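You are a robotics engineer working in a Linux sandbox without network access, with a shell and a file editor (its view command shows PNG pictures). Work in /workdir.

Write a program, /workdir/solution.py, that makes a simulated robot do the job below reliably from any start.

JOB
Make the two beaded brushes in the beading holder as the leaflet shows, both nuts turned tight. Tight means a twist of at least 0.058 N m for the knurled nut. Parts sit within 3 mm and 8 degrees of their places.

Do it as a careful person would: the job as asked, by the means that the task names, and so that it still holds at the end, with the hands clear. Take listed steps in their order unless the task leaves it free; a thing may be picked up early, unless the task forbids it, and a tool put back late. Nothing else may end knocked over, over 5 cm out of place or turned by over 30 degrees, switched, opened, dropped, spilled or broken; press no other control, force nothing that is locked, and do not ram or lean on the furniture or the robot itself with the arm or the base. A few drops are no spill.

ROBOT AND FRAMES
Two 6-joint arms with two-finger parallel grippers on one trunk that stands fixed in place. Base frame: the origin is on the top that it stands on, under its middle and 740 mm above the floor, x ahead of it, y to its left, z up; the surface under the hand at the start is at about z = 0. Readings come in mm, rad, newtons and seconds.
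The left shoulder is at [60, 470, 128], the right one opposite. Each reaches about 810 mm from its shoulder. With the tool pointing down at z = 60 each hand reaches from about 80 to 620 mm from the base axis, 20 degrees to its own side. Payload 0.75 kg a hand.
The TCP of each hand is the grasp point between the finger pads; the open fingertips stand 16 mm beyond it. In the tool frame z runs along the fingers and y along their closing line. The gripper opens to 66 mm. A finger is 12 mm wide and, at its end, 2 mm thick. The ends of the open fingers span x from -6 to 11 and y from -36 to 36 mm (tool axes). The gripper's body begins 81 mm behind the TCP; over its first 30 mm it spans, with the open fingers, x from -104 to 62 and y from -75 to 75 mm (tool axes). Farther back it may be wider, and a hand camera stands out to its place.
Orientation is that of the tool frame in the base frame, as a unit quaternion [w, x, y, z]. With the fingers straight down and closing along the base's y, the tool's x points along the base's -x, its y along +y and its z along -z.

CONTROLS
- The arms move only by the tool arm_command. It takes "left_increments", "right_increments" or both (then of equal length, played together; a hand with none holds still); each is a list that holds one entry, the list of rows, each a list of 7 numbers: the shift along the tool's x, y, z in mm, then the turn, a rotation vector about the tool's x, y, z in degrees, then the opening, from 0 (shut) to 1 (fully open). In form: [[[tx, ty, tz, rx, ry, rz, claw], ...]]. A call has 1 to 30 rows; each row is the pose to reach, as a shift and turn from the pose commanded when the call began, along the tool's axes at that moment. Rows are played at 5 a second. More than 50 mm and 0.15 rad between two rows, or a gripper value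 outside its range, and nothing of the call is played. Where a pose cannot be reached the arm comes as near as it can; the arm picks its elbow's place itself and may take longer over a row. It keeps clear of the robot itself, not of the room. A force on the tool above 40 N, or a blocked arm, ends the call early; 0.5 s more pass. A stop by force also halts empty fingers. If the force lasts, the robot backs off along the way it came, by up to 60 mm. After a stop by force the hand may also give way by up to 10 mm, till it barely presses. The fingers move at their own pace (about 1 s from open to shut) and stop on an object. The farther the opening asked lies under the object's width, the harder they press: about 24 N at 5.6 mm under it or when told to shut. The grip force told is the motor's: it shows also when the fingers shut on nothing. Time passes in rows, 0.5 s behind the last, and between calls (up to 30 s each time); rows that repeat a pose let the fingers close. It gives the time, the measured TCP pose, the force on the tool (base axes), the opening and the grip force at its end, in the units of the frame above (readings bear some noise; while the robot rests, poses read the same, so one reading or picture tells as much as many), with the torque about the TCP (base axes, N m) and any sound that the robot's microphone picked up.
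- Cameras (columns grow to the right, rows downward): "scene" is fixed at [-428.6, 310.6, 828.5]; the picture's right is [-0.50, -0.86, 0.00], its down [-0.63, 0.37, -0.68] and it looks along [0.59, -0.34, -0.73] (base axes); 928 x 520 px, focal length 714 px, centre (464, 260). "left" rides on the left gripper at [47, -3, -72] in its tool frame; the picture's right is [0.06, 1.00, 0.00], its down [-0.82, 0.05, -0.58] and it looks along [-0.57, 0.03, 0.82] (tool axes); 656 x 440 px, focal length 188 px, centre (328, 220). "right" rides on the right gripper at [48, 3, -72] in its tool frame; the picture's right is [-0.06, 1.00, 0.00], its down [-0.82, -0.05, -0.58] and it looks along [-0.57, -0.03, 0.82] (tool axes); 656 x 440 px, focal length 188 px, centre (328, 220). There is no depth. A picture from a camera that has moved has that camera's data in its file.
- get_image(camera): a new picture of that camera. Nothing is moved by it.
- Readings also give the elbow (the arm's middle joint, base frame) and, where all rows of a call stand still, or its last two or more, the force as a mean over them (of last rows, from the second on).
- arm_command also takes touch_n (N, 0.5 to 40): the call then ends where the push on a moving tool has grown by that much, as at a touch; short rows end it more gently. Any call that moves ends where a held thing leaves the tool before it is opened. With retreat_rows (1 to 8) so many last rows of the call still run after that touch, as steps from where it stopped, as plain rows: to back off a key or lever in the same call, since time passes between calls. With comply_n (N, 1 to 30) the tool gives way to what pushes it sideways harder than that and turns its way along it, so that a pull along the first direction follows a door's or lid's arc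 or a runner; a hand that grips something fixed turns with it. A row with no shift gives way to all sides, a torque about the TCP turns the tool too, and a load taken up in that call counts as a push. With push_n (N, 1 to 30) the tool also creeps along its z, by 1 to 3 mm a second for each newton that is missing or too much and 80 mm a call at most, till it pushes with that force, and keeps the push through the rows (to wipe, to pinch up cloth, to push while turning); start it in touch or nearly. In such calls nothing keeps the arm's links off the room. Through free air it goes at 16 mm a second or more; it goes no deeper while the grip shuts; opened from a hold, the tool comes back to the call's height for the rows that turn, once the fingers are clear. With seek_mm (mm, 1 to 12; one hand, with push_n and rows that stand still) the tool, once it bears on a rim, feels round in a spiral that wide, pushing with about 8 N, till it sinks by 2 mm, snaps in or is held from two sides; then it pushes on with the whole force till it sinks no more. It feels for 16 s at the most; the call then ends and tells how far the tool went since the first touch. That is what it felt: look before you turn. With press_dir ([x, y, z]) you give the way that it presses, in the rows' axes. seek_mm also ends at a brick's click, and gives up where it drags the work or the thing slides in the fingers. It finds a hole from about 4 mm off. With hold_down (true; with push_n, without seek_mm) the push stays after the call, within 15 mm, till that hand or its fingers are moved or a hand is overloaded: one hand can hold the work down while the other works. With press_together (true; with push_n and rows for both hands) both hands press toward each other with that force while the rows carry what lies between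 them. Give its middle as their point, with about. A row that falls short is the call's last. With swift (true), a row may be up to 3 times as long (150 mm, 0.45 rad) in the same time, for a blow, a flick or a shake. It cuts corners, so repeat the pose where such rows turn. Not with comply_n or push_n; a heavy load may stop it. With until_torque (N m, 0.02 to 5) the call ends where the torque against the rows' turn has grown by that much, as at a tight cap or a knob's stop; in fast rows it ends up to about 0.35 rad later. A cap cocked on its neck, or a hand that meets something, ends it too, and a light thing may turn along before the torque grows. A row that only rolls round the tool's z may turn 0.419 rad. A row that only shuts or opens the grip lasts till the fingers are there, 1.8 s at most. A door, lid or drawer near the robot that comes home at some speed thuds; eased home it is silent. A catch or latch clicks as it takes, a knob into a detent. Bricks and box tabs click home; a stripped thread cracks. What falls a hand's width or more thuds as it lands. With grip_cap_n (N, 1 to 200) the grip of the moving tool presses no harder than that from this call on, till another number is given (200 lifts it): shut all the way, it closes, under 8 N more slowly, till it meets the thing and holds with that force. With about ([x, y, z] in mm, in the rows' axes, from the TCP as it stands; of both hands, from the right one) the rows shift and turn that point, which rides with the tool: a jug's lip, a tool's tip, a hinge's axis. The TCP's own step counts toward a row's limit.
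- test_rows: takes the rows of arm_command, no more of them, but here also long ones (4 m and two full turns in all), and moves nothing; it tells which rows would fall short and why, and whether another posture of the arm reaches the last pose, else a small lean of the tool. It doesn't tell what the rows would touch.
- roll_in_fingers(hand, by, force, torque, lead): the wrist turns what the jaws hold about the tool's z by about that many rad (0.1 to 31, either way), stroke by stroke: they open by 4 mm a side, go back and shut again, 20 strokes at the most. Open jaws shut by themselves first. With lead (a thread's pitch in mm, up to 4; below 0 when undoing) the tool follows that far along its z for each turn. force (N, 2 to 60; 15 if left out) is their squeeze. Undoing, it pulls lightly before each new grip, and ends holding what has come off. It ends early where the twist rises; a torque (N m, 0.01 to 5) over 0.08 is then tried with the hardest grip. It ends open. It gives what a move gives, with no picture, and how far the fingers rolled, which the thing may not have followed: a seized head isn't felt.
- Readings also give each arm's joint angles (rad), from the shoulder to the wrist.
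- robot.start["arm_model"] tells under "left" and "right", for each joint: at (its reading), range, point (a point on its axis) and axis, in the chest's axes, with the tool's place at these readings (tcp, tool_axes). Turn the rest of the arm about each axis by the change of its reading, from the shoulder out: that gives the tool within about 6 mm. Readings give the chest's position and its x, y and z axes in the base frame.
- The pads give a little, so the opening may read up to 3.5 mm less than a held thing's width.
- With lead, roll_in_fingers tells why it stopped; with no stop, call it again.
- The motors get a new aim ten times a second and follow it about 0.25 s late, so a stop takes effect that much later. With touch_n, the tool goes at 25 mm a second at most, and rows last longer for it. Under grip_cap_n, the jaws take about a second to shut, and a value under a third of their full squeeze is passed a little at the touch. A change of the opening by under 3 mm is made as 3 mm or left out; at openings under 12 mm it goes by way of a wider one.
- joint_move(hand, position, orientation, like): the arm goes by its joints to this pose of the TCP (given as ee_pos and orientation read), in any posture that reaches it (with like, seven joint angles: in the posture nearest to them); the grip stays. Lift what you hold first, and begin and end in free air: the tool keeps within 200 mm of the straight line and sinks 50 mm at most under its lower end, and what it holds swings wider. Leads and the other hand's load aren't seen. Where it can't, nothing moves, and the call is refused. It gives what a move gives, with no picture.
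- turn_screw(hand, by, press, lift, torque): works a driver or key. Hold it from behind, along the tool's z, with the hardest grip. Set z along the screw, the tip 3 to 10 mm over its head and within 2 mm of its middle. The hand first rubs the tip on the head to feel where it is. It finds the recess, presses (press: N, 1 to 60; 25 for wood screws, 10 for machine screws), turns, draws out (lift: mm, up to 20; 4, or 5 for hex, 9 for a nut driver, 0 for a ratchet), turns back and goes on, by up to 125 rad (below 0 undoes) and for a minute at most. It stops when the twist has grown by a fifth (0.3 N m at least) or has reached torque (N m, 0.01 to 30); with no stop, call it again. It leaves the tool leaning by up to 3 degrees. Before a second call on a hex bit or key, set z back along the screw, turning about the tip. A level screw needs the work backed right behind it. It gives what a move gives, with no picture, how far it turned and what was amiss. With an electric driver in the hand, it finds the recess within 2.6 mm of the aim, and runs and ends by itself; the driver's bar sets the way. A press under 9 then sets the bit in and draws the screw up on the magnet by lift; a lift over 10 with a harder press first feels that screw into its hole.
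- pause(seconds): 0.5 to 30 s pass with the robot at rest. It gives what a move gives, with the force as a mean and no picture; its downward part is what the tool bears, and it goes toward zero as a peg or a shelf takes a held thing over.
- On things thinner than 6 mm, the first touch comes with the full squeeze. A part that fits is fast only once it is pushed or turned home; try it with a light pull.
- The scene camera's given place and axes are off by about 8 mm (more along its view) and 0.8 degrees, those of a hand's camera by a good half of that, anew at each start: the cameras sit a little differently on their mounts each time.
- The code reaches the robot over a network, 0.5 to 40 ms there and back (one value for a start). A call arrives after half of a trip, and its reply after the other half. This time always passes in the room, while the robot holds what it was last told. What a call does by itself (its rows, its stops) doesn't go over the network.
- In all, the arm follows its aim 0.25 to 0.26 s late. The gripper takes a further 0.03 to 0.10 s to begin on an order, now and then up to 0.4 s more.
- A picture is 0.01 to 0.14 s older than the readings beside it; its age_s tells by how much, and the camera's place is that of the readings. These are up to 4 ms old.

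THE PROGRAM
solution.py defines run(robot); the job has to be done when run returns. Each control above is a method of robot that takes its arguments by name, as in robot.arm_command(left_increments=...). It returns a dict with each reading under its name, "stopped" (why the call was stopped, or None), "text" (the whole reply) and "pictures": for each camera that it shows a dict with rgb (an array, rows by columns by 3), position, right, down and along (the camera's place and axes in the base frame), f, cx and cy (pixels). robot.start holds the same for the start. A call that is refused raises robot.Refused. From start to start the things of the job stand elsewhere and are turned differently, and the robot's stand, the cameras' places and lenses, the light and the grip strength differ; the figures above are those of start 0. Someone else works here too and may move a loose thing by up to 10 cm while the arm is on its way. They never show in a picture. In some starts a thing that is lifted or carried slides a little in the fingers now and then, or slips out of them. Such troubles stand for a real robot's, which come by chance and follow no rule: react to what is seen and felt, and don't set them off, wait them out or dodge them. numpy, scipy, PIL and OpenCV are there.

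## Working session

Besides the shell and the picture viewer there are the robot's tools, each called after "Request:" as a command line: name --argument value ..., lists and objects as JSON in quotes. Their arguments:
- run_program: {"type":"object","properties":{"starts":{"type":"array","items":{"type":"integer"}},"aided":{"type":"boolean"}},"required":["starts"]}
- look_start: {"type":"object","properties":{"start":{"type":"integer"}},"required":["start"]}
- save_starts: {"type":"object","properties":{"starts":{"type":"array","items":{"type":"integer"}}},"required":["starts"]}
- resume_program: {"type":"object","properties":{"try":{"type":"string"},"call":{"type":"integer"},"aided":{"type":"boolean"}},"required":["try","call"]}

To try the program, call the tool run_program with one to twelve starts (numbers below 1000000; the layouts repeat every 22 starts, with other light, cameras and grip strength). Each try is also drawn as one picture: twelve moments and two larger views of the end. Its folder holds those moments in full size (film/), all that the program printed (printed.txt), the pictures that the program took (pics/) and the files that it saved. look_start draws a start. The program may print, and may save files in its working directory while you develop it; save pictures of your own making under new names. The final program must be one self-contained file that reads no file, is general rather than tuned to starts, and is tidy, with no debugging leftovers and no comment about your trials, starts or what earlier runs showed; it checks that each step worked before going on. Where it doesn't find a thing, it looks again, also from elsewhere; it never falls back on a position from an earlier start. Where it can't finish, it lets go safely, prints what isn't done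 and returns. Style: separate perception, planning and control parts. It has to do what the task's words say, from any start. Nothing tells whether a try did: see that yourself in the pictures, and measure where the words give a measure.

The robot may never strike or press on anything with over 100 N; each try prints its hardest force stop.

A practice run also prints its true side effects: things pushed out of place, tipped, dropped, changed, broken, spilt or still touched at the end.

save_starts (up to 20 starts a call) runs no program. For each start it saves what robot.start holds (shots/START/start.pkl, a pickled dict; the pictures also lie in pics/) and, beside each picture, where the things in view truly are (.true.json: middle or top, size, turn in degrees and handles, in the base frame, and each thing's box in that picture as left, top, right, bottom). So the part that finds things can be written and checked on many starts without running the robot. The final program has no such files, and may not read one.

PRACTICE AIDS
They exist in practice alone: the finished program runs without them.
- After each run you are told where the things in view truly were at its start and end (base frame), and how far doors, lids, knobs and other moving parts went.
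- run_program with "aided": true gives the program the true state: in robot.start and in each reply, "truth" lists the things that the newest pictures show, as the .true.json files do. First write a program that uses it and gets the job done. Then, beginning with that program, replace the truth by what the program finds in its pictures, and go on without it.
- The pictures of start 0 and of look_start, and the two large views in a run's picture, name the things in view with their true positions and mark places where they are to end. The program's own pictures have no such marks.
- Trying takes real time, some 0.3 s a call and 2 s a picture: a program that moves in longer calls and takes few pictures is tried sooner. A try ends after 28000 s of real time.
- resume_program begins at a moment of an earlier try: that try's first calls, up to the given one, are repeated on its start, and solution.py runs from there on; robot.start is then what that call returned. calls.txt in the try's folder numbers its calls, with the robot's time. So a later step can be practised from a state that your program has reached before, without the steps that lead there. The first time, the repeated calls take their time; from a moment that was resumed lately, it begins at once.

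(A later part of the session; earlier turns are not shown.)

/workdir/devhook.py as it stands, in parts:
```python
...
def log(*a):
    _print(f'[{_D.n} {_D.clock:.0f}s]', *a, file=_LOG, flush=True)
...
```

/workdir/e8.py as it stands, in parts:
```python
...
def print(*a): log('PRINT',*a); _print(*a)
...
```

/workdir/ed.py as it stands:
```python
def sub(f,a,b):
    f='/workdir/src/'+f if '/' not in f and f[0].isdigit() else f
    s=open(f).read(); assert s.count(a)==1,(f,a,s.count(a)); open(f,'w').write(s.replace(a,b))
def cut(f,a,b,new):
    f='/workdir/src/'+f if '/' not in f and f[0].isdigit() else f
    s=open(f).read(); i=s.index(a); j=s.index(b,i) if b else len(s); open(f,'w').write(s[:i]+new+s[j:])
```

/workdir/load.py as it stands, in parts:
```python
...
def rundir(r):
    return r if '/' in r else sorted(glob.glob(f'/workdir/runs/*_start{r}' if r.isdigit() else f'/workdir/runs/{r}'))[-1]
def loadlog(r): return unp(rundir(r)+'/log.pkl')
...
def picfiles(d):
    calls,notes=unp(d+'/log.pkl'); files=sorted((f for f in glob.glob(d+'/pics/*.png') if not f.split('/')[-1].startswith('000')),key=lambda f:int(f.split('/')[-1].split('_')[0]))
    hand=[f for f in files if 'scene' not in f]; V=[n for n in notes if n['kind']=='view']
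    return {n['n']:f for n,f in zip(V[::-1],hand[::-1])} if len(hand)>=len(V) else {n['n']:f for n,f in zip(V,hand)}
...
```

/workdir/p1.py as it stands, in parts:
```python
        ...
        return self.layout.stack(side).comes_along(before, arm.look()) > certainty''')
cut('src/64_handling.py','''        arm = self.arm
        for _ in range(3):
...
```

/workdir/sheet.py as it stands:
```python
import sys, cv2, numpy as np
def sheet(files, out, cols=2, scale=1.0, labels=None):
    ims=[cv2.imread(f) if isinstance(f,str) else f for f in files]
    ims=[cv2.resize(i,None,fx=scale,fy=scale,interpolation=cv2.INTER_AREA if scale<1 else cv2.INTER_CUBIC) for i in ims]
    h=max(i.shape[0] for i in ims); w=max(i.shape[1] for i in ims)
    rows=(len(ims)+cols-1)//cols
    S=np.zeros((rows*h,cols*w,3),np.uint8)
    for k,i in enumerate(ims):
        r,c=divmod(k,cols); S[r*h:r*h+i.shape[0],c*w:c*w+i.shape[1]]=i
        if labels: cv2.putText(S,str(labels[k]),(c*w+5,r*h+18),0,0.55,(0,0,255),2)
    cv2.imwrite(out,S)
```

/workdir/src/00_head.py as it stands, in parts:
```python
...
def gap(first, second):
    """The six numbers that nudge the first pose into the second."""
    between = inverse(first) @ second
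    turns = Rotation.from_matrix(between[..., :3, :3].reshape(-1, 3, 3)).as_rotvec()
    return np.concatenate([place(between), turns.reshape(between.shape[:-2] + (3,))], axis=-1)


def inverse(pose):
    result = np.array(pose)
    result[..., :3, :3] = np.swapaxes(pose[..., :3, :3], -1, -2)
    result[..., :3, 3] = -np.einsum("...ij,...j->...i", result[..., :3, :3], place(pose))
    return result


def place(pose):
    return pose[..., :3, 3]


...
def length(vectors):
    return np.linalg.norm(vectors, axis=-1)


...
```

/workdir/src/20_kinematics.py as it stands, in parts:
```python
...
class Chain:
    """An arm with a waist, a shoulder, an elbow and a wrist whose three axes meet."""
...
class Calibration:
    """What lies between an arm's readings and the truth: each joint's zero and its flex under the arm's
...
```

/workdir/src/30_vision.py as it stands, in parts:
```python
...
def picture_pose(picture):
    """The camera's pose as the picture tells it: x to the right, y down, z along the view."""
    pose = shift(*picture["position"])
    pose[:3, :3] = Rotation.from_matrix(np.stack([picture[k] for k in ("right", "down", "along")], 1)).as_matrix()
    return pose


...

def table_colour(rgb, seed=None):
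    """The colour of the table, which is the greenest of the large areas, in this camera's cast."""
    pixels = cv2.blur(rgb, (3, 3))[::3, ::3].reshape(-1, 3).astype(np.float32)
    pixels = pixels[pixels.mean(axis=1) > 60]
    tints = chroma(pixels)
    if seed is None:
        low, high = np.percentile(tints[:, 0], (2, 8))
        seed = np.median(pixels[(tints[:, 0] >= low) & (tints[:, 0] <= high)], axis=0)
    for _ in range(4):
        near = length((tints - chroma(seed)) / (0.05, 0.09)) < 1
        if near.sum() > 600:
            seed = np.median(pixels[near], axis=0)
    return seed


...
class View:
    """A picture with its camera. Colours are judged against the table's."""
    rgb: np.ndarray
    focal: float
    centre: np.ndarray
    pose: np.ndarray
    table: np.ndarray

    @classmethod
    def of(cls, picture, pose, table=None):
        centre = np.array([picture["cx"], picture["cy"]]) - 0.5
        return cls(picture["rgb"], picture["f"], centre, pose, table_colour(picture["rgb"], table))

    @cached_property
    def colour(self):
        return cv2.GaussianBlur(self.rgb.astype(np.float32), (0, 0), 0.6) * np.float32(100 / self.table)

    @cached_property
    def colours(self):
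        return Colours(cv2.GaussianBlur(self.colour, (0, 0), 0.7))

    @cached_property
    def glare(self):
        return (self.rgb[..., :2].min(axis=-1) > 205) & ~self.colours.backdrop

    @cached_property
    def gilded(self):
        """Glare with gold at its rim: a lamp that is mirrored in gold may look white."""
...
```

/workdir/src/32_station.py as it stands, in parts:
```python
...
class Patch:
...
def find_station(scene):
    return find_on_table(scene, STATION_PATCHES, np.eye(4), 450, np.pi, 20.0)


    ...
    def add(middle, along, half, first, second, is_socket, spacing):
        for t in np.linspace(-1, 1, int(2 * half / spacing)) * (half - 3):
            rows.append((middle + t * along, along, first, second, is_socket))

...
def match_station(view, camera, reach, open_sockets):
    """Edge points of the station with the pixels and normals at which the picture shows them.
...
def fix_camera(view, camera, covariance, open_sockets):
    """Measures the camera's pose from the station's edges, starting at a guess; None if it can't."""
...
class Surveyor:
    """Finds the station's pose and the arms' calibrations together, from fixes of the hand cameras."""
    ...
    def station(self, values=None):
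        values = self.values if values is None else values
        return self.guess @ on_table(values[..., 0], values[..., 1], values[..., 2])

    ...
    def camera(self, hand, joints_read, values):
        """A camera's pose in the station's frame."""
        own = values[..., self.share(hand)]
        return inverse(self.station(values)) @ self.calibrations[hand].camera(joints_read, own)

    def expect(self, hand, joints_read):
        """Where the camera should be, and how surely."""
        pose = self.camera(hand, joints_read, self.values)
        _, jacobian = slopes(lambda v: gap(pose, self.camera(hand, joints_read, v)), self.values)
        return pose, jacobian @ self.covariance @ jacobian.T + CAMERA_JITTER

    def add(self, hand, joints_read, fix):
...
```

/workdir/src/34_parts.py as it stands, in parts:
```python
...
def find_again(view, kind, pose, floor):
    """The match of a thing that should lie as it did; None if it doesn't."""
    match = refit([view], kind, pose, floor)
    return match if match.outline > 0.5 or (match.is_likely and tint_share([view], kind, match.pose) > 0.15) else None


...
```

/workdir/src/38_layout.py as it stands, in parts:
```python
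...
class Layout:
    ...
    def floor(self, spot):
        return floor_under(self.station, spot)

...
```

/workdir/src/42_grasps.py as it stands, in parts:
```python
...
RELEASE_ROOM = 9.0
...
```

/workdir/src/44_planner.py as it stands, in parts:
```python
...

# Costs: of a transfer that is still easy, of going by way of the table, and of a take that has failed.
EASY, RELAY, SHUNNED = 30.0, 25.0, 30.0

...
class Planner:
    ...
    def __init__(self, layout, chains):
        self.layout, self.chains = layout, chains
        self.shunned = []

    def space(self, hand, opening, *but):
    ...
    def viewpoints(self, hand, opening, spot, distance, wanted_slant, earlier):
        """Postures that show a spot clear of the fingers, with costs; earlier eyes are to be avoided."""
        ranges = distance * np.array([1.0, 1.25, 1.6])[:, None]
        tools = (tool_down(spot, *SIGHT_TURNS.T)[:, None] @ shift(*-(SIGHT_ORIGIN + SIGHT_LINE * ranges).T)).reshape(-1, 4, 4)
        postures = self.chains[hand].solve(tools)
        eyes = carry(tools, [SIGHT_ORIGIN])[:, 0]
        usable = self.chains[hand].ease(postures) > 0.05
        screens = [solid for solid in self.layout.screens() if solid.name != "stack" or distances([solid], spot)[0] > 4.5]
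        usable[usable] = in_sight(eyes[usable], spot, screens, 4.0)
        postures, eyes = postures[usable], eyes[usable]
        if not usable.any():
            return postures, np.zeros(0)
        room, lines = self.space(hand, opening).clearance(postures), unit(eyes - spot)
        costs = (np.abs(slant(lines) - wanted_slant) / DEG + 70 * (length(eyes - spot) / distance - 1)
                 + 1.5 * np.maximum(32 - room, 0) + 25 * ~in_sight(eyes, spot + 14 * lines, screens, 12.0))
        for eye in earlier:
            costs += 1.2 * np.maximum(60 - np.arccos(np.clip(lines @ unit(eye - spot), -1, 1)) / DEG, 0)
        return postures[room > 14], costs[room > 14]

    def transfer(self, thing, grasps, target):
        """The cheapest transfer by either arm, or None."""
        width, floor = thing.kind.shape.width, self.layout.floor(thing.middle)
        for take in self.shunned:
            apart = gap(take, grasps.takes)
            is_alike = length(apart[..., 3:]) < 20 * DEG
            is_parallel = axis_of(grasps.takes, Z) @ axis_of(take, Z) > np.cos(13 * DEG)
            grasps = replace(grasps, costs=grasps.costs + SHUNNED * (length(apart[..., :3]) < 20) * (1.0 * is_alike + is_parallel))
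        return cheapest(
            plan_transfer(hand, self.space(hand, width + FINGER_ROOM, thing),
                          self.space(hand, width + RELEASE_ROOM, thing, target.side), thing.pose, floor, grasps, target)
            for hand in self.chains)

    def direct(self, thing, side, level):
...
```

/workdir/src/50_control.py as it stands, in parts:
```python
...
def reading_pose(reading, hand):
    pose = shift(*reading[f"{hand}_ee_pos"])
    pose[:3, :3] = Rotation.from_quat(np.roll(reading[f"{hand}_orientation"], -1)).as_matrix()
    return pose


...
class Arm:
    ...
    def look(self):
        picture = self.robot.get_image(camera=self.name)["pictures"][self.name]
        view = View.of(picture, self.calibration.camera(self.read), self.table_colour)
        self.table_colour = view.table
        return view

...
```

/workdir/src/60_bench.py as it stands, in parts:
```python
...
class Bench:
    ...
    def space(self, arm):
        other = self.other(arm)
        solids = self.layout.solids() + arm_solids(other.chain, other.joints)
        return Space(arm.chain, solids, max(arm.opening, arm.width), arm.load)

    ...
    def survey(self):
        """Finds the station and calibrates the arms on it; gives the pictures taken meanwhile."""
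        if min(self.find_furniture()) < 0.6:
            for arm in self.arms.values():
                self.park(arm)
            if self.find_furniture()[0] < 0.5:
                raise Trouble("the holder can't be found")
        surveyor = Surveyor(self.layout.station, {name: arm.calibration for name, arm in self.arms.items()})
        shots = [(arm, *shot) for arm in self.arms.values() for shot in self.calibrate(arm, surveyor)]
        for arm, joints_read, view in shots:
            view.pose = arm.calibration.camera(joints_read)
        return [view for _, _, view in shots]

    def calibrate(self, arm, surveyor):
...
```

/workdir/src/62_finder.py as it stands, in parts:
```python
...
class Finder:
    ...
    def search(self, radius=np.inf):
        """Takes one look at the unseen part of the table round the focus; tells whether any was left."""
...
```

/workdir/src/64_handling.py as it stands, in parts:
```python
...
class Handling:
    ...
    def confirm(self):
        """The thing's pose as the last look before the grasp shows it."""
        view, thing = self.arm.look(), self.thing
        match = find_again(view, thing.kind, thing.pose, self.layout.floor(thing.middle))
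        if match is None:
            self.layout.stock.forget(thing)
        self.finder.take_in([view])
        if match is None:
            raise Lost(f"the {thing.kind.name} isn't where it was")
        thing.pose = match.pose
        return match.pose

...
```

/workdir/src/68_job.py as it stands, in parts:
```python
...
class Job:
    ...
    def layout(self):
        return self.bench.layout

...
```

```bash
cd /workdir && cat > t70.py <<'E'
from load import *
import os,re
S={}
for d in sorted(glob.glob('shots/*'))+sorted(glob.glob('runs/*')):
    s=int(re.search(r'(\d+)$',d)[1])
    if os.path.exists(d+'/pics/000_left.png') and ('runs' not in d or int(d[5:8]) not in (28,29,30,31)): S.setdefault(s,[d,False]); S[s][1]|='runs' in d
rows=[]
for s,(d,ran) in sorted(S.items()):
    for c in('left','right'):
        im=cv2.imread(d+f'/pics/000_{c}.png').mean(2); dark=im<0.45*np.percentile(im[:170],50)
        rows.append((dark[170:].mean(),s,c,ran,d))
rows.sort()
for r in rows[:5]+rows[-14:]: print(r)
ims=[cv2.imread(r[4]+f'/pics/000_{r[2]}.png') for r in rows[:3]+rows[-6:]]
sheet([cv2.resize(i,None,fx=.6,fy=.6) for i in ims],'v/a.png',3)
for s in (265,266,264,259):
    st=pickle.load(open(f'shots/{s}/start.pkl','rb'))
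    for c in('left','right'): print(s,c,place(inverse(reading_pose(st,c))@picture_pose(st['pictures'][c])),st['pictures'][c]['f'],st[c+'_grip_width'])
E
python t70.py
```

```text
(np.float64(0.3900858175248419), 136, 'right', True, 'runs/033_start136')
(np.float64(0.393970189701897), 221, 'right', False, 'shots/221')
(np.float64(0.39681007226738935), 260, 'left', False, 'shots/260')
(np.float64(0.3988934056007227), 112, 'right', True, 'shots/112')
(np.float64(0.4067073170731707), 16, 'left', True, 'shots/16')
(np.float64(0.5691056910569106), 222, 'left', False, 'shots/222')
(np.float64(0.5831696025293587), 22, 'left', False, 'shots/22')
(np.float64(0.5884202800361337), 283, 'left', False, 'shots/283')
(np.float64(0.5886348238482385), 116, 'left', True, 'shots/116')
(np.float64(0.5936653116531165), 140, 'right', True, 'runs/033_start140')
(np.float64(0.5971375338753387), 244, 'left', False, 'shots/244')
(np.float64(0.6050869467028004), 44, 'right', False, 'shots/44')
(np.float64(0.6091124661246613), 111, 'right', True, 'shots/111')
(np.float64(0.6112127371273712), 243, 'right', False, 'shots/243')
(np.float64(0.6157350948509485), 234, 'right', False, 'shots/234')
(np.float64(0.6190887533875339), 3, 'left', True, 'shots/3')
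(np.float64(0.6197210930442638), 24, 'left', False, 'shots/24')
(np.float64(0.6294546070460705), 249, 'left', False, 'shots/249')
(np.float64(0.6385557813911472), 139, 'left', True, 'runs/033_start139')
265 left [ 47.43  -2.11 -72.03] 187.7 66.0
265 right [ 47.38   3.15 -72.12] 187.7 66.0
266 left [ 47.98  -2.76 -72.34] 187.7 66.0
266 right [ 47.97   2.64 -71.66] 187.7 66.0
264 left [ 47.23  -2.52 -72.14] 187.7 66.0
264 right [ 47.48   2.98 -72.16] 187.7 66.0
259 left [ 47.62  -2.71 -72.14] 187.7 66.0
259 right [ 47.81   2.74 -72.23] 187.7 66.0
```

View /workdir/v/a.png

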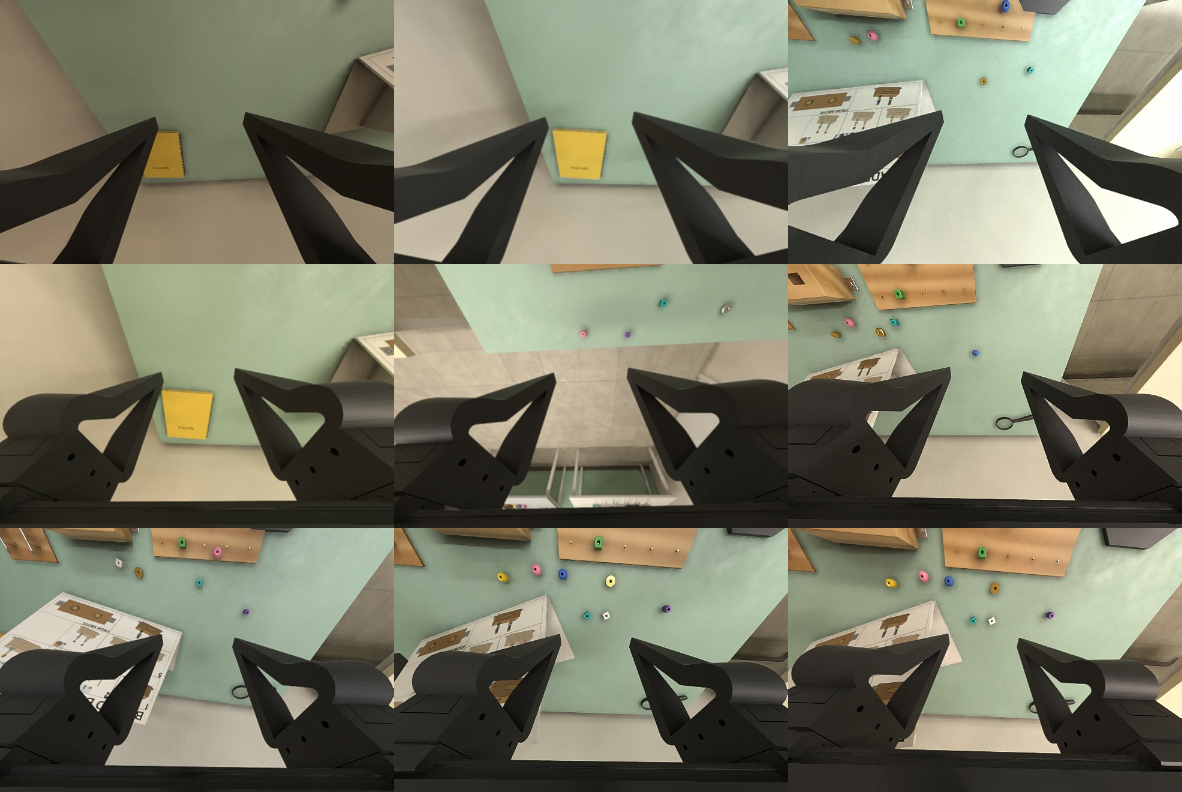

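```bash
cd /workdir && cp -r src old/src_ctx8b && cat > p2.py <<'E'
from ed import *
sub('30_vision.py','''def table_colour(rgb, seed=None):''','''CLIPPED = 250
USUAL_TINTS = np.array([(0, 0, 0), (0.34, 0, -0.22), (0.25, 0, -0.65), (0.5, 0, 0.2)])


def dimmed(rgb, table):
    """A picture as it would be at half the brightness. Clipped channels are filled in from that of the
    USUAL_TINTS (table, wood, gold, pink) which suits the others best; plain white counts as table."""
    result, clipped = rgb / 2, np.any(rgb >= CLIPPED, axis=-1)
    values, palette = rgb[clipped][:, None] + 1.0, np.log(table) + USUAL_TINTS
    excess, sound = np.log(values) - palette, values <= CLIPPED
    level = np.where(sound.any(axis=-1), np.sum(excess * sound, axis=-1) / np.maximum(sound.sum(axis=-1), 1), excess.max(axis=-1))
    misfit = excess - level[..., None]
    best = np.argmin(length(np.where(sound, misfit, np.maximum(misfit, 0))) + 0.01 * np.arange(len(palette)), axis=1)
    result[clipped] *= np.exp(np.maximum(-misfit, 0) * ~sound)[np.arange(len(best)), best]
    return result.clip(0, 255).astype(np.uint8)


def table_colour(rgb, seed=None):''')
sub('30_vision.py','pixels = pixels[pixels.mean(axis=1) > 60]','pixels = pixels[(pixels.mean(axis=1) > 60) & (pixels.max(axis=1) < CLIPPED)]')
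sub('30_vision.py','''    table: np.ndarray

    @classmethod
    def of(cls, picture, pose, table=None):
        centre = np.array([picture["cx"], picture["cy"]]) - 0.5
        return cls(picture["rgb"], picture["f"], centre, pose, table_colour(picture["rgb"], table))
''','''    table: np.ndarray
    is_dazzled: bool = False

    @classmethod
    def of(cls, picture, pose, table=None):
        """A picture in which most of the table is clipped gets dimmed."""
        rgb, centre = picture["rgb"], np.array([picture["cx"], picture["cy"]]) - 0.5
        table = table_colour(rgb, table)
        dim = dimmed(rgb, table)
        dim_table = table_colour(dim, table / 2)
        if dim_table.max() > 0.48 * CLIPPED:
            return cls(dim, picture["f"], centre, pose, dim_table, is_dazzled=True)
        return cls(rgb, picture["f"], centre, pose, table)
''')
E
python p2.py; cat > t71.py <<'E'
from load import *
import time
r=sys.argv[1]; calls,notes=loadlog(r); V=[n for n in notes if n['kind']=='view']
start=calls[0][2]
def pic(n): return dict(rgb=cv2.imread(picfiles(rundir(r))[n['n']])[:,:,::-1].copy(),f=187.7,cx=328,cy=220)
cal={}
for h in('left','right'):
    ch=Chain(start['arm_model'][h],start['chest position'][Z]); cal[h]=Calibration(ch,inverse(reading_pose(start,h))@picture_pose(start['pictures'][h]))
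P=calls[1][2]['pictures']['scene']; P['rgb']=cv2.imread(rundir(r)+'/pics/001_scene.png')[:,:,::-1].copy()
st,_=find_station(View.of(P,picture_pose(P))); sv=Surveyor(st,cal); tab={}; ims=[]
for n in V[:int(sys.argv[2]) if len(sys.argv)>2 else 30]:
    h=n['hand']; t=time.time(); v=View.of(pic(n),cal[h].camera(n['read']),tab.get(h)); t=time.time()-t; tab[h]=v.table
    exp,cov=sv.expect(h,n['read']); fix=fix_camera(v,exp,cov,True)
    print(n['n'],h,v.is_dazzled,v.table,round(t,2),None if fix is None else ((gap(exp,fix.pose)*[1,1,1,57,57,57]).round(1),np.sqrt(np.diag(fix.covariance))[:3]))
    if fix: sv.add(h,n['read'],fix)
    if v.is_dazzled:
        im=cv2.convertScaleAbs(v.rgb[:,:,::-1].copy(),alpha=1.1)
        for p in match_station(v,fix.pose if fix else exp,3,True)[1]: cv2.circle(im,np.int32(p),1,(0,0,255),-1)
        ims.append(im)
print(place(sv.station()),cal['right'].values[12:15])
if ims: sheet(ims[:9],'v/a.png',3)
E
python t71.py 033_start140
```

```text
6 left False [145. 153. 125.] 0.04 (array([-2.2, 10.9,  2.3, -1.2,  0.5,  1.4]), array([0.64, 0.42, 0.4 ]))
8 left False [145. 152. 124.] 0.03 (array([-1.5, -5.1, -2.5, -0.7, -0.8, -0.2]), array([0.3 , 0.35, 0.15]))
10 left False [147. 154. 127.] 0.03 (array([-0.6,  0.1,  0.4, -0.2, -0.1,  0.1]), array([0.62, 0.46, 0.18]))
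12 left False [133. 139. 113.] 0.03 (array([ 0. , -4. , -2. ,  0.1, -0.4, -0. ]), array([0.16, 0.27, 0.17]))
14 left False [134. 141. 115.] 0.03 (array([ 1.4, -0.8, -0.1, -0.3, -0.1, -0.1]), array([0.43, 0.36, 0.22]))
16 left False [134. 141. 114.] 0.03 (array([ 0.5, -0.5,  0.1,  0.2,  0.2, -0.1]), array([0.49, 0.32, 0.27]))
18 left False [138. 145. 117.] 0.03 (array([-0.6, -0.8, -0. , -0.1,  0.1, -0.3]), array([0.34, 0.7 , 0.47]))
20 left False [158. 165. 136.] 0.03 (array([-0.5, -1. ,  0.3, -0.3,  0. , -0.1]), array([0.28, 0.43, 0.22]))
22 left False [147. 155. 127.] 0.03 (array([ 0.5, -0.1, -0.6,  0.1, -0.2,  0.1]), array([0.45, 0.35, 0.16]))
24 left False [150. 158. 129.] 0.03 (array([-0.6,  0.5, -0.4,  0.1,  0.1, -0. ]), array([0.39, 0.3 , 0.27]))
27 right True [144. 158. 127.] 0.17 (array([-23.9,  13.6,  -3.8,   0.1,  -1.4,  -4.1]), array([1.  , 0.93, 0.53]))
29 right True [145. 159. 127.] 0.11 (array([-5.3,  0.1,  0.7, -0.1, -0.1, -0.7]), array([1.12, 0.97, 0.5 ]))
31 right True [145. 159. 127.] 0.16 (array([-0.4, -1. ,  0.2, -0.3,  0.3, -0.2]), array([0.7 , 0.62, 0.31]))
33 right True [145. 159. 127.] 0.14 (array([ 0.3, -0.6,  0.6,  0.4,  0.3, -0.6]), array([0.28, 0.24, 0.17]))
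35 right True [146. 159. 127.] 0.14 (array([-1.8,  1.2,  0.9, -0.1,  0.1,  0. ]), array([0.54, 0.32, 0.25]))
37 right True [146. 159. 127.] 0.14 (array([ 0. ,  3.7,  2.9,  1.1,  0. , -0.1]), array([2.02, 2.6 , 1.42]))
39 right True [149. 164. 127.] 0.12 (array([ 0.1,  0. , -0.8,  0.1, -0. ,  0.2]), array([0.96, 1.32, 0.58]))
41 right True [146. 157. 127.] 0.14 (array([-1.1, -0.1,  0.2, -0.1,  0.2,  0.4]), array([0.97, 0.98, 0.47]))
43 right True [145. 159. 127.] 0.14 (array([-0.5,  0.6, -0.6, -0.2,  0.1, -0.1]), array([1.25, 1.05, 0.61]))
45 right True [146. 159. 127.] 0.12 (array([-0.8,  0.8,  0.2, -0.1,  0.5, -0. ]), array([0.61, 0.69, 0.21]))
47 right True [146. 159. 127.] 0.13 None
49 right True [146. 158. 127.] 0.14 (array([-0.5, -0.9,  0.2, -0.1,  0.2, -0. ]), array([1.21, 0.95, 0.55]))
51 right True [146. 158. 127.] 0.17 (array([ 0.9, -0.4,  0.5, -0.1, -0.3, -0.2]), array([1.09, 1.24, 0.43]))
53 right True [145. 159. 127.] 0.14 (array([ 0.3, -1.3, -0.4, -0.3,  0.1,  0. ]), array([0.35, 0.36, 0.22]))
55 right True [145. 159. 127.] 0.14 (array([ 0.6,  0.6, -0.2,  0. , -0.1, -0.1]), array([0.8 , 0.72, 0.45]))
57 right True [145. 159. 127.] 0.14 (array([-0.4, -0.2,  1.6,  0. ,  0.3, -0.1]), array([1.86, 2.83, 1.33]))
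59 right True [149. 164. 127.] 0.12 (array([ 0.3, -0.4, -0.6, -0.1, -0.1,  0.1]), array([1.58, 2.05, 0.97]))
61 right True [149. 164. 127.] 0.13 (array([-0.9, -0.3, -1.1, -0.1,  0. ,  0.2]), array([1.3 , 1.55, 0.6 ]))
63 right True [146. 160. 127.] 0.13 (array([-0.1,  0.7,  1. ,  0.2,  0.2,  0.1]), array([1.59, 1.1 , 0.64]))
65 right True [145. 159. 127.] 0.13 (array([-0.8,  0.6, -0.4,  0.1,  0.2, -0. ]), array([1.  , 0.91, 0.34]))
[167.13 -52.63   0.  ] [-6.08  6.65 -4.46]
```

View /workdir/v/a.png

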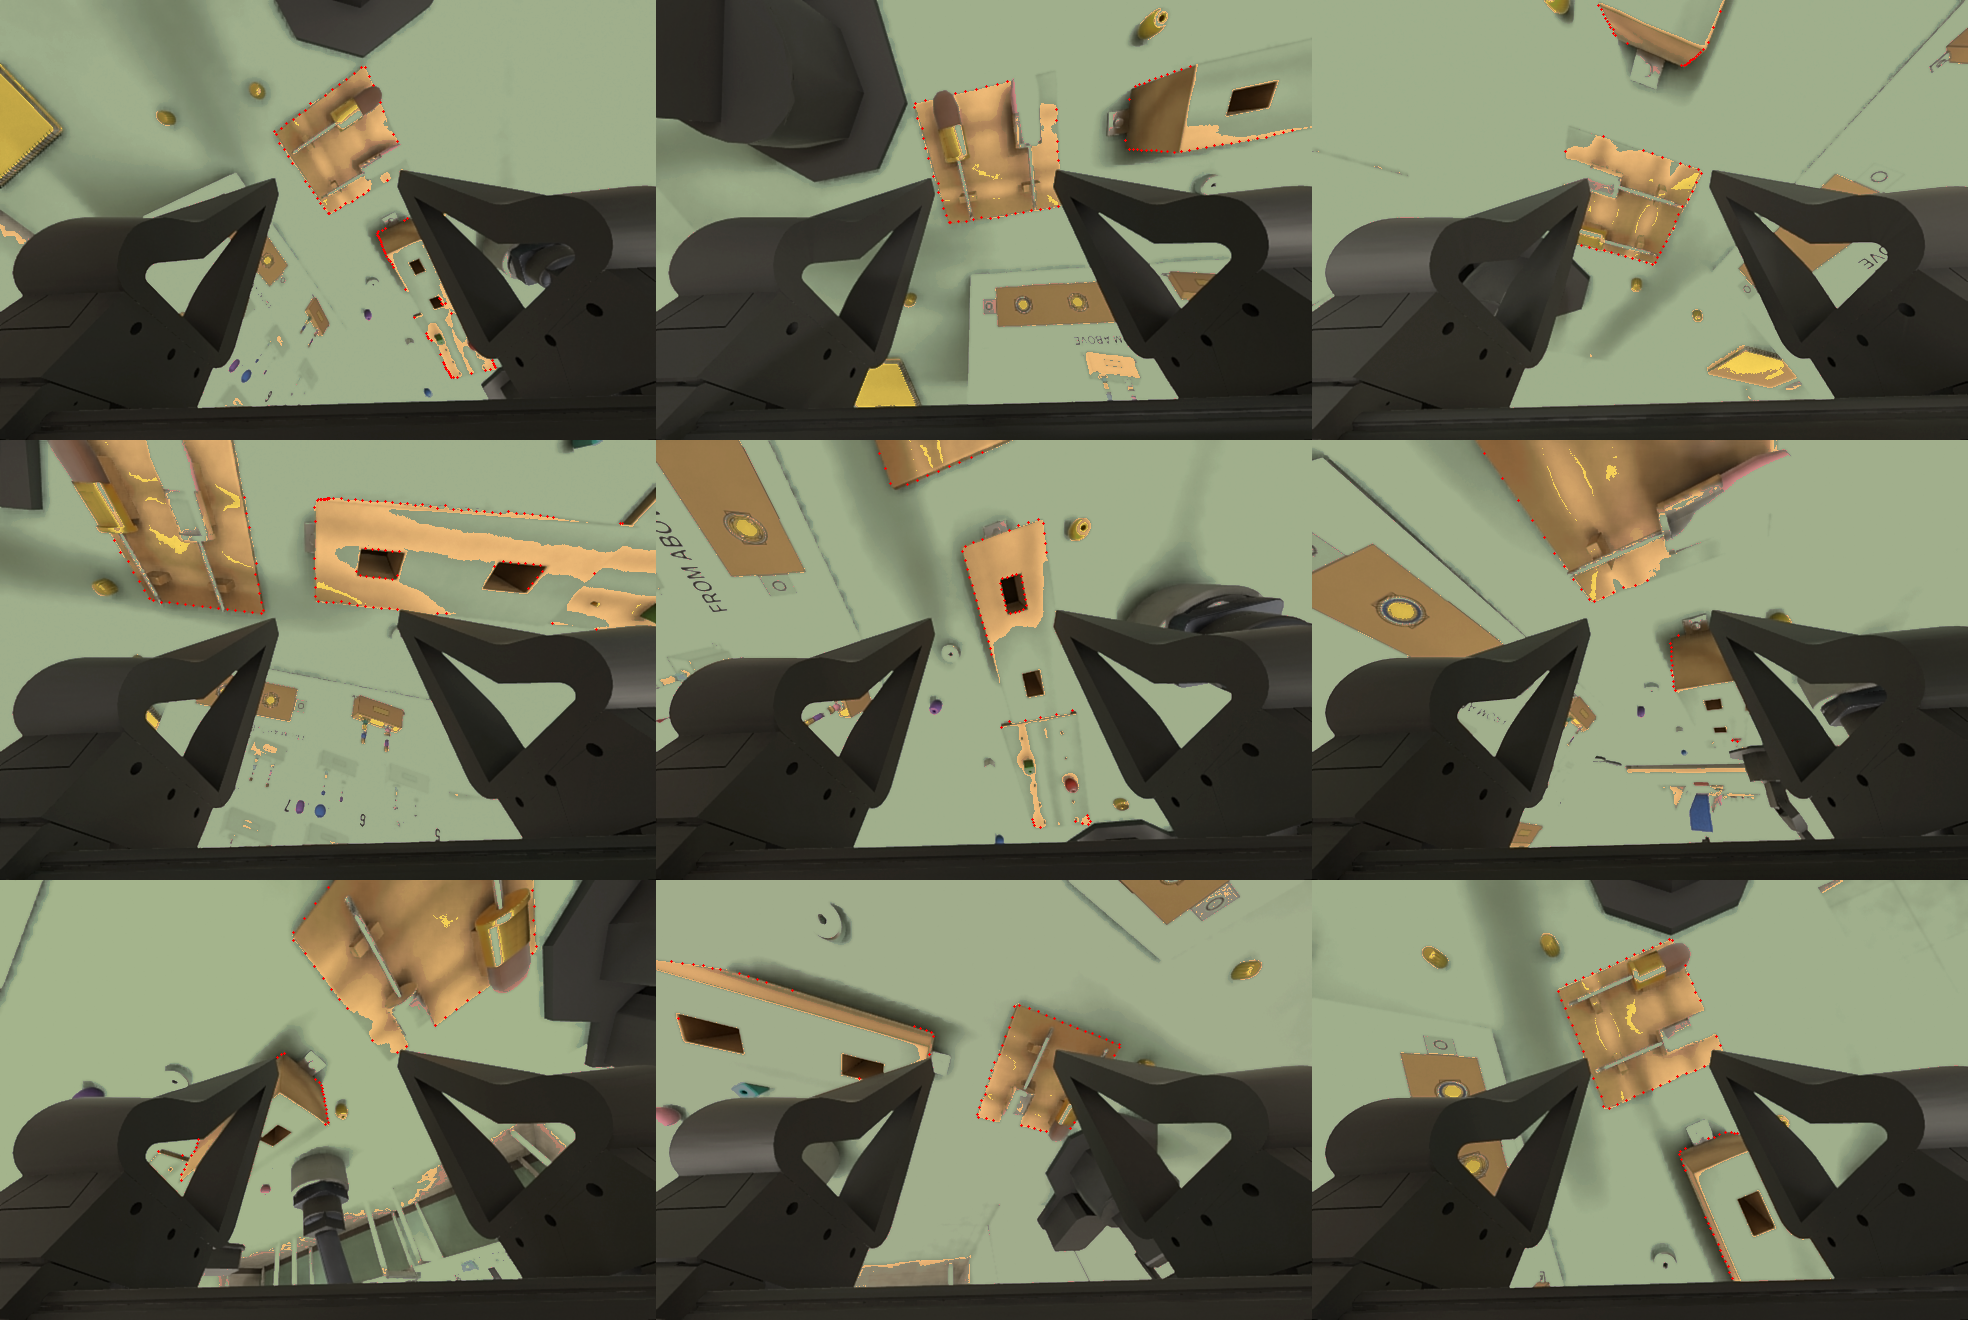

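```bash
cd /workdir && cat > p3.py <<'E'
from ed import *
sub('30_vision.py','+ 0.01 * np.arange(len(palette)), axis=1)','+ 0.03 * np.arange(len(palette)), axis=1)')
sub('44_planner.py','''# Costs: of a transfer that is still easy, of going by way of the table, and of a take that has failed.
EASY, RELAY, SHUNNED = 30.0, 25.0, 30.0''','''# Costs: of a transfer that is still easy, of going by way of the table, of a take that has failed, and of
# working with a hand whose camera is dazzled.
EASY, RELAY, SHUNNED, DAZZLED = 30.0, 25.0, 30.0, 25.0''')
sub('44_planner.py','''        self.shunned = []
''','''        self.shunned, self.dazzled = [], set()
''')
sub('44_planner.py','''        for eye in earlier:
''','''        costs += 6 * DAZZLED * (hand in self.dazzled)
        for eye in earlier:
''')
sub('44_planner.py','''                          self.space(hand, width + RELEASE_ROOM, thing, target.side), thing.pose, floor, grasps, target)
''','''                          self.space(hand, width + RELEASE_ROOM, thing, target.side), thing.pose, floor,
                          replace(grasps, costs=grasps.costs + DAZZLED * (hand in self.dazzled)), target)
''')
sub('60_bench.py','''            view.pose = arm.calibration.camera(joints_read)
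''','''            view.pose = arm.calibration.camera(joints_read)
        self.planner.dazzled = {arm.name for arm, _, view in shots if view.is_dazzled}
''')
sub('64_handling.py','''        """The thing's pose as the last look before the grasp shows it."""
        view, thing = self.arm.look(), self.thing
        match = find_again(view, thing.kind, thing.pose, self.layout.floor(thing.middle))
''','''        """The thing's pose as the last look before the grasp shows it. Where a dazzled camera shows
        nothing, the inspection just before stands, and the fingers will tell."""
        view, thing = self.arm.look(), self.thing
        match = find_again(view, thing.kind, thing.pose, self.layout.floor(thing.middle))
        if match is None and view.is_dazzled:
            return thing.pose
''')
E
python p3.py; python t71.py 033_start140 20 | tail -11; cat > t72.py <<'E'
from load import *
import re
n=0
for d in sorted(glob.glob('shots/*'))+['runs/032_start122']:
    for c in('left','right','scene'):
        v=View.of(dict(rgb=cv2.imread(d+f'/pics/000_{c}.png')[:,:,::-1].copy(),f=1,cx=1,cy=1),np.eye(4)); n+=1
        if v.is_dazzled: print(d,c,v.table)
print(n)
for f in sorted(glob.glob('runs/032_start122/pics/*left.png'))[:200]:
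    v=View.of(dict(rgb=cv2.imread(f)[:,:,::-1].copy(),f=1,cx=1,cy=1),np.eye(4),np.array([190.,225,190])); print(int(v.table[1]),end='* ' if v.is_dazzled else ' ')
E
python t72.py; python build.py e8.py
```

```text
27 right True [144. 158. 127.] 0.17 (array([-30.6,  -2.4, -10. ,  -3.1,  -0.4,  -3.3]), array([1.27, 1.22, 0.55]))
29 right True [145. 159. 127.] 0.11 (array([ 5.2,  3.1,  2.2,  0.3, -2.4, -2.2]), array([1.89, 1.26, 0.56]))
31 right True [145. 159. 127.] 0.15 None
33 right True [145. 159. 127.] 0.13 None
35 right True [146. 159. 127.] 0.14 None
37 right True [146. 159. 127.] 0.13 (array([ 2.4, -3.6, -3.3, -0.2,  0.1, -0.7]), array([2.83, 1.35, 1.43]))
39 right True [149. 164. 127.] 0.12 None
41 right True [146. 157. 127.] 0.13 (array([-11.4,  -0. ,   2.9,   0.5,   1.8,   0.7]), array([1.75, 1.97, 0.67]))
43 right True [145. 159. 127.] 0.13 None
45 right True [146. 159. 127.] 0.15 None
[164.56 -48.5    0.  ] [-6.6  -2.95  0.5 ]
shots/265 right [117. 129. 107.]
shots/281 scene [120. 127. 104.]
309
219 208 208 196 195 183 198 195 210 212 231 191 206 224 207 204 178 203 215 217 202 218 179 194 214 212 124* 230 217 231 195 204 180 198 200 186 198 189 189 213 204 202 196 172 174 3115 lines
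```

```bash
cd /workdir && grep -v "held\|again\|search\|inspect" runs/033_start130/log.txt | sed -n '/CHECKPOINT left3/,/CHECKPOINT right3/p' | cut -c1-200; sed -n '/CHECKPOINT right4/,/CHECKPOINT left5/p' runs/033_start130/log.txt | cut -c1-200
```

```text
[238 393s] CHECKPOINT left3 call 238
[240 396s] == white cube bead left cost 57 None take [50.7 48.7 20.1] yaw -120 slant 35 put [ 42.9 152.7  20.1] yaw -150 slant 35
[244 404s] PRINT Trouble with the white cube bead: the way down isn't free.
[248 412s] == white cube bead left cost 67 None take [51.5 48.7 22.8] yaw -173 slant 27 put [279.9 115.6  22.9] yaw -135 slant 27
[251 418s] PRINT Trouble with the white cube bead: the way down isn't free.
[255 425s] == white cube bead left cost 81 None take [51.8 55.6 19.5] yaw 60 slant 27 put [285.  120.7  19.5] yaw 45 slant 27
[258 439s] TEXT arm_command left hand out of reach, approached as far as the arm can: row 16 (row 16: the arm would meet the robot's body; short by 4.0 mm and 0.122 rad)
[258 439s] PRINT Trouble with the white cube bead: out of reach.
[263 444s] == white cube bead left cost 91 None take [54.8 50.3 20.5] yaw 15 slant 14 put [282.7 118.1  20.5] yaw 45 slant 14
[266 449s] PRINT Trouble with the white cube bead: the way down isn't free.
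[270 455s] == white cube bead left cost 97 None take [54.6 57.4 18.1] yaw 75 slant 36 put [ 27.4 150.3  18.1] yaw -165 slant 36
[273 458s] PRINT Trouble with the white cube bead: the way down isn't free.
[277 463s] == white cube bead left cost 116 None take [52.8 46.8 20. ] yaw -172 slant 35 put [ 42.9 152.7  20.1] yaw -150 slant 35
[279 475s] TEXT arm_command left hand out of reach, approached as far as the arm can: row 20 (row 20: the arm would meet the robot's body; short by 5.0 mm and 0.0 rad)
[279 475s] PRINT Trouble with the white cube bead: out of reach.
[284 484s] == white cube bead left cost 130 None take [57.7 50.5 19.5] yaw 15 slant 27 put [285.  120.7  19.5] yaw 45 slant 27
[291 501s] grip 0.0 15.0
[293 502s] TEXT arm_command left hand out of reach, approached as far as the arm can: row 2 (row 2: the arm would meet the robot's body; short by 9.0 mm and 0.0 rad)
[293 502s] PRINT Trouble with the white cube bead: out of reach.
[294 503s] TEXT arm_command left hand out of reach, approached as far as the arm can: row 1 (row 1: the arm would meet the robot's body; short by 23.0 mm and 0.052 rad)
[295 504s] TEXT arm_command left hand out of reach, approached as far as the arm can: row 1 (row 1: the arm would meet the robot's body; short by 23.0 mm and 0.052 rad)
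[296 505s] TEXT arm_command left hand out of reach, approached as far as the arm can: row 1 (row 1: the arm would meet the robot's body; short by 24.0 mm and 0.052 rad)
[304 517s] == white cube bead left cost 138 None take [53.2 53.7 21.5] yaw -98 slant 46 put [282.2 200.   21.6] yaw -90 slant 46
[308 528s] PRINT Trouble with the white cube bead: the way down isn't free.
[313 538s] == white cube bead left cost 144 None take [52.1 55.4 19.5] yaw 60 slant 27 put [300.7 -37.8  19.5] yaw 75 slant 27
[318 553s] PRINT Trouble with the white cube bead: the way down isn't free.
[322 558s] == white cube bead left cost 158 None take [57.7 55.8 18.1] yaw 38 slant 36 put [283.2 203.8  18.1] yaw 60 slant 36
[331 569s] grip 0.0 14.3
[342 582s] == white cube bead left cost 0 left take [288.3 181.9  17.9] yaw -38 slant 0 put [160.5 -10.6 118. ] yaw -90 slant 0
[351 592s] grip 0.0 14.9
[356 598s] offset [ 1.3  0.6 -0.1]
[363 605s] PROBE white cube bead True [-0.3 -2.  10.5] 3.2
[367 610s] mounted left 3 True no truth
[367 610s] CHECKPOINT right3 call 367
[421 680s] CHECKPOINT right4 call 421
[423 685s] inspect blue round bead [248. 276.   9.] -> blue round bead [247.1 275.9   9. ] q 1.12 no truth
[423 685s] == blue round bead left cost 9 right take [241.3 277.5  17.9] yaw 165 slant 12 put [157.8 -85.4 135.9] yaw 120 slant 12
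[425 690s] again blue round bead [246.9 276.3   9. ] o 0.81 b 1.00 no truth [-0.2  0.4  0.  -0.  -0.   0. ]
[433 697s] grip 0.0 19.3
[434 697s] held [-0.3 -0.2  1.2 -0.4  0.6 -0.1] w 19.3 blind: no truth
[436 698s] held [-0.4 -0.1  0.5 -0.4  0.8 -0.1] w 19.3 blind: no truth
[438 703s] held [-0.4  0.2  0.5  0.3  1.9  0.1] w 19.3 blind: no truth
[438 703s] offset [-0.4 -1.3  0.1]
[446 712s] PROBE blue round bead False [4.9 0.4 9.1] 5.1
[448 714s] held [-2.6  0.1 -0.4  0.   5.5  0. ] w 18.2 blind: no truth
[448 714s] PRINT The blue round bead seems to have slid in the fingers.
[456 722s] PROBE blue round bead False [ 1.4 -2.8  2.3] 12.9
[458 723s] held [-0.8  0.2 -0.   0.3 15.   0. ] w 18.2 blind: no truth
[465 730s] PROBE blue round bead True [ 0.4  0.  11.1] 3.1
[467 733s] PRINT Trouble with the blue round bead: the blue round bead sticks on its way down.
[470 738s] held [-0.5  0.1 -0.6 -0.1 13.  -0. ] w 18.2 blind: no truth
[478 755s] inspect blue round bead [301. -28.  10.] -> blue round bead [300.7 -28.7   8.9] q 1.05 no truth
[478 755s] == blue round bead right cost 0 right take [297.2 -26.7  18.9] yaw 150 slant 0 put [157.  -89.6 137. ] yaw 165 slant 0
[480 759s] again blue round bead [300.8 -28.7   9. ] o 0.78 b 1.00 no truth [ 0.1 -0.   0.  -0.  -0.  -0. ]
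[487 765s] grip 0.0 18.2
[488 765s] held [-1.3 -0.3  4.  -0.3  2.1 -0. ] w 18.2 blind: no truth
[490 767s] held [-0.4 -0.2  0.6 -0.3  3.1 -0. ] w 18.2 blind: no truth
[492 770s] held [-0.2 -0.2 -0.1 -0.2  2.4  0. ] w 18.2 blind: no truth
[492 770s] offset [-1.   0.9 -0.1]
[496 774s] PROBE blue round bead True [0.4 1.3 9.7] 3.7
[500 778s] mounted right 4 True no truth
[500 778s] CHECKPOINT left5 call 500
```

```bash
cd /workdir && cat src/40_paths.py | sed -n 1,125p; cat x_self.py | head -40
```

```text
# ======================================================================================================
# PLANNING: clearance and paths
# ======================================================================================================

def balls(xs, ys, zs, radius):
    """Rows of x, y, z and radius."""
    return grid(xs, ys, zs, radius)


def finger_balls():
    """One finger, with y counted from its gripping face at the tip."""
    profile = np.array([  # z, least x, most x, inner y, outer y
        (-81, -20, 20, 7, 28), (-60, -20, 20, 7, 28), (-40, -25, 30, 5, 27), (-20, -17, 20, 3, 19),
        (0, -7, 13, 1.5, 9), (16, -1, 10, 0, 2.6)], float).T
    rows = []
    for z in (14.7, 10, 4, -4, -14, -26, -42, -62):
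        low, high, inner, outer = (np.interp(z, profile[0], column) for column in profile[1:])
        radius = (outer - inner) / 2
        rows.append(balls(np.linspace(low + radius, high - radius, 3), inner + radius, z, radius))
    return np.vstack(rows)


NO_LOAD = np.zeros((0, 4))
FINGER_BALLS = finger_balls()
BODY_BALLS = np.vstack([
    balls((-22, -5, 12), np.linspace(-63, 63, 8), -87, 17),
    balls((-22, -3), (-12, 12), -117, 25),
    balls((-93, -68), (-10, 10), (-106, -127), 20),
    balls((33, 51), 0, -84, 17),
    balls(0, 0, (-150, -175, -200), 40)])


def hand_balls(opening):
    finger = FINGER_BALLS + (0, opening / 2, 0, 0)
    return np.vstack([finger, finger * (1, -1, 1, 1), BODY_BALLS])


def link_balls(chain, elbow, wrist):
    """Places and radii of balls that fill the upper arm and the forearm."""
    along = np.linspace(0, 1, 7)[:, None]
    upper = chain.shoulder + (elbow - chain.shoulder)[..., None, :] * along[3:]
    fore = elbow[..., None, :] + (wrist - elbow)[..., None, :] * along[1:-1]
    return np.concatenate([upper, fore], axis=-2), np.r_[[58.0] * 4, [42.0] * 5]


def arm_solids(chain, joints):
    """An arm as an obstacle to the other."""
    elbow, wrist, tool = chain.frames(joints)
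    return [cylinder("arm", chain.shoulder, elbow, 65), cylinder("arm", elbow, wrist, 50),
            Solid("arm", tool @ shift(0, 0, -110), (40, 40, 128)), Solid("arm", tool @ shift(-22, 0, -105), (86, 76, 36)),
            Solid("arm", tool @ shift(0, 0, -40), (30, 62, 56))]


@dataclass
class Space:
    """The room that one arm has, with this opening and with a load given as balls in the tool frame."""
    chain: Chain
    solids: list
    opening: float
    load: np.ndarray = field(default_factory=NO_LOAD.copy)

    def ball_gaps(self, joints):
        """For each posture, the gaps of all balls to all solids and, last, to the table; in portions."""
        shape = np.vstack([hand_balls(self.opening), self.load])
        for part in np.array_split(np.nan_to_num(joints).reshape(-1, 6), joints.size // 600 + 1):
            elbow, wrist, tool = self.chain.frames(part)
            links, link_radii = link_balls(self.chain, elbow, wrist)
            points = np.concatenate([carry(tool, shape[:, :3]), links], axis=-2)
            apart = np.concatenate([distances(self.solids, points), points[..., Z:]], axis=-1)
            yield apart - np.r_[shape[:, 3], link_radii][:, None]

    def gaps(self, joints):
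        """For each posture, the least gap to each solid and to the table."""
        return np.concatenate([gaps.min(axis=-2) for gaps in self.ball_gaps(joints)]).reshape(joints.shape[:-1] + (-1,))

    def split_gaps(self, joints, floor):
        """The least gap, without and with those of the fingers' ends to whatever lies no higher than a
        floor. In the former the fingers' ends, which are placed finely, count as farther off."""
        supports = np.array([top_of(solid) < floor + 0.5 for solid in self.solids] + [True])
        ends = np.nonzero(hand_balls(self.opening)[:, Z] > -20)[0]
        rows = []
        for gaps in self.ball_gaps(joints):
            least = gaps.min(axis=(1, 2))
            gaps[:, ends[:, None], supports] = np.inf
            gaps[:, ends] *= 2.5
            rows.append((gaps.min(axis=(1, 2)), least))
        return [np.concatenate(column).reshape(joints.shape[:-1]) for column in zip(*rows)]

    def clearance(self, joints):
        """The least gap to anything; far below zero for a posture that the arm can't take."""
        return np.where(self.chain.ease(joints) < 0, -999.0, self.gaps(joints).min(axis=-1))


JOINT_LEVERS = np.array([450.0, 450.0, 380.0, 280.0, 280.0, 220.0])
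UNSEEN_HEIGHT = 20.0


def between(first, second, spacing=14.0):
    """Postures from one to another, straight through the joints' space."""
    return np.linspace(first, second, int(length((second - first) * JOINT_LEVERS) / spacing) + 2)


def straight(chain, first, second, spacing=4.0):
    """Postures that take the tool along a straight line."""
    spin = gap(first, second)[3:]
    count = int(max(length(place(second) - place(first)), 200 * length(spin)) / spacing) + 2
    poses = first @ nudge(np.linspace(np.zeros(6), np.r_[0, 0, 0, spin], count))
    poses[:, :3, 3] = np.linspace(place(first), place(second), count)
    return chain.solve(poses)


def detours(chain, start, goal):
    """Postures above and beside the direct way, through which a path may lead."""
    direct = chain.tool(np.linspace(start, goal, 5))
    inward = unit((chain.shoulder - place(direct)) * (1, 1, 0))
    offsets = np.vstack([grid((0, 45, 110, 190), (-70, 0, 70, 160), 0), grid((20, 75), (-35, 0, 35), (-50, 0, 50))])
    poses = [shift(*(UP * lift + inward * pull + np.cross(UP, inward) * aside).T) @ direct for lift, pull, aside in offsets]
    postures = chain.solve(np.concatenate(poses))
    spun = [np.c_[postures[:, :5], np.full(len(postures), end[5])] for end in (start, goal)]
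    return np.vstack([postures] + spun)


def plan_path(space, start, goal, margin, blocked=()):
    """A short path that keeps the margin, also over unseen things on the table, but for its ends where
    these have less, and that stays away from postures in which the arm was blocked; None if there is none."""
LIMIT=2400
def dev_main(robot):
    b=Bench(robot); arm=b.arms['right']; ch=arm.chain; rng=np.random.default_rng(1)
    feet=[s.moved(shift(*a.chain.shoulder[:2])) for a in b.arms.values() for s in ARM_FOOT]
    q0=ch.solve(tool_down(np.array([200.,-300,230]),0.8)); arm.restore_aim(); arm.opening=31.
    arm.travel(np.array([arm.joints,q0])); sp=Space(ch,feet+list(POST),31.); out=[]
    for it in range(40000):
        if len(out)>=900: break
        if len(out)%3: r,a=rng.uniform(120,215),rng.uniform(-40,140)*DEG; p=np.array([60+r*np.cos(a),-470+r*np.sin(a),18])
        else: r,a=rng.uniform(65,150),rng.uniform(-150,30)*DEG; p=np.array([r*np.cos(a),r*np.sin(a),18])
        T=tool_down(p,rng.uniform(0,6.28),rng.choice([0,0,1,1,1])*rng.uniform(-50,50)*DEG)@turn(X,rng.choice([0,0,0,1])*rng.uniform(-25,25)*DEG)
        q=ch.solve(shift(z=np.array([120,42,0.]))@T)
        if not ch.ease(q).min()>0 or np.ptp(q,axis=0).max()>1.2: continue
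        g=sp.gaps(q)[:,:-1].min(axis=1)
        if not 1<g[2]<45 or g[:2].min()<5: continue
        rows=np.vstack([np.linspace(arm.aim,q[0],8)[1:],q[1:]])
        try: t=robot.test_rows(**arm.increments(rows,arm.aim))['text']
        except robot.Refused as e: t='REFUSED '+str(e)
        out.append((T,q[2],g[2],t))
    dump((out,ch),'self.pkl'); _D.calls=[]
```

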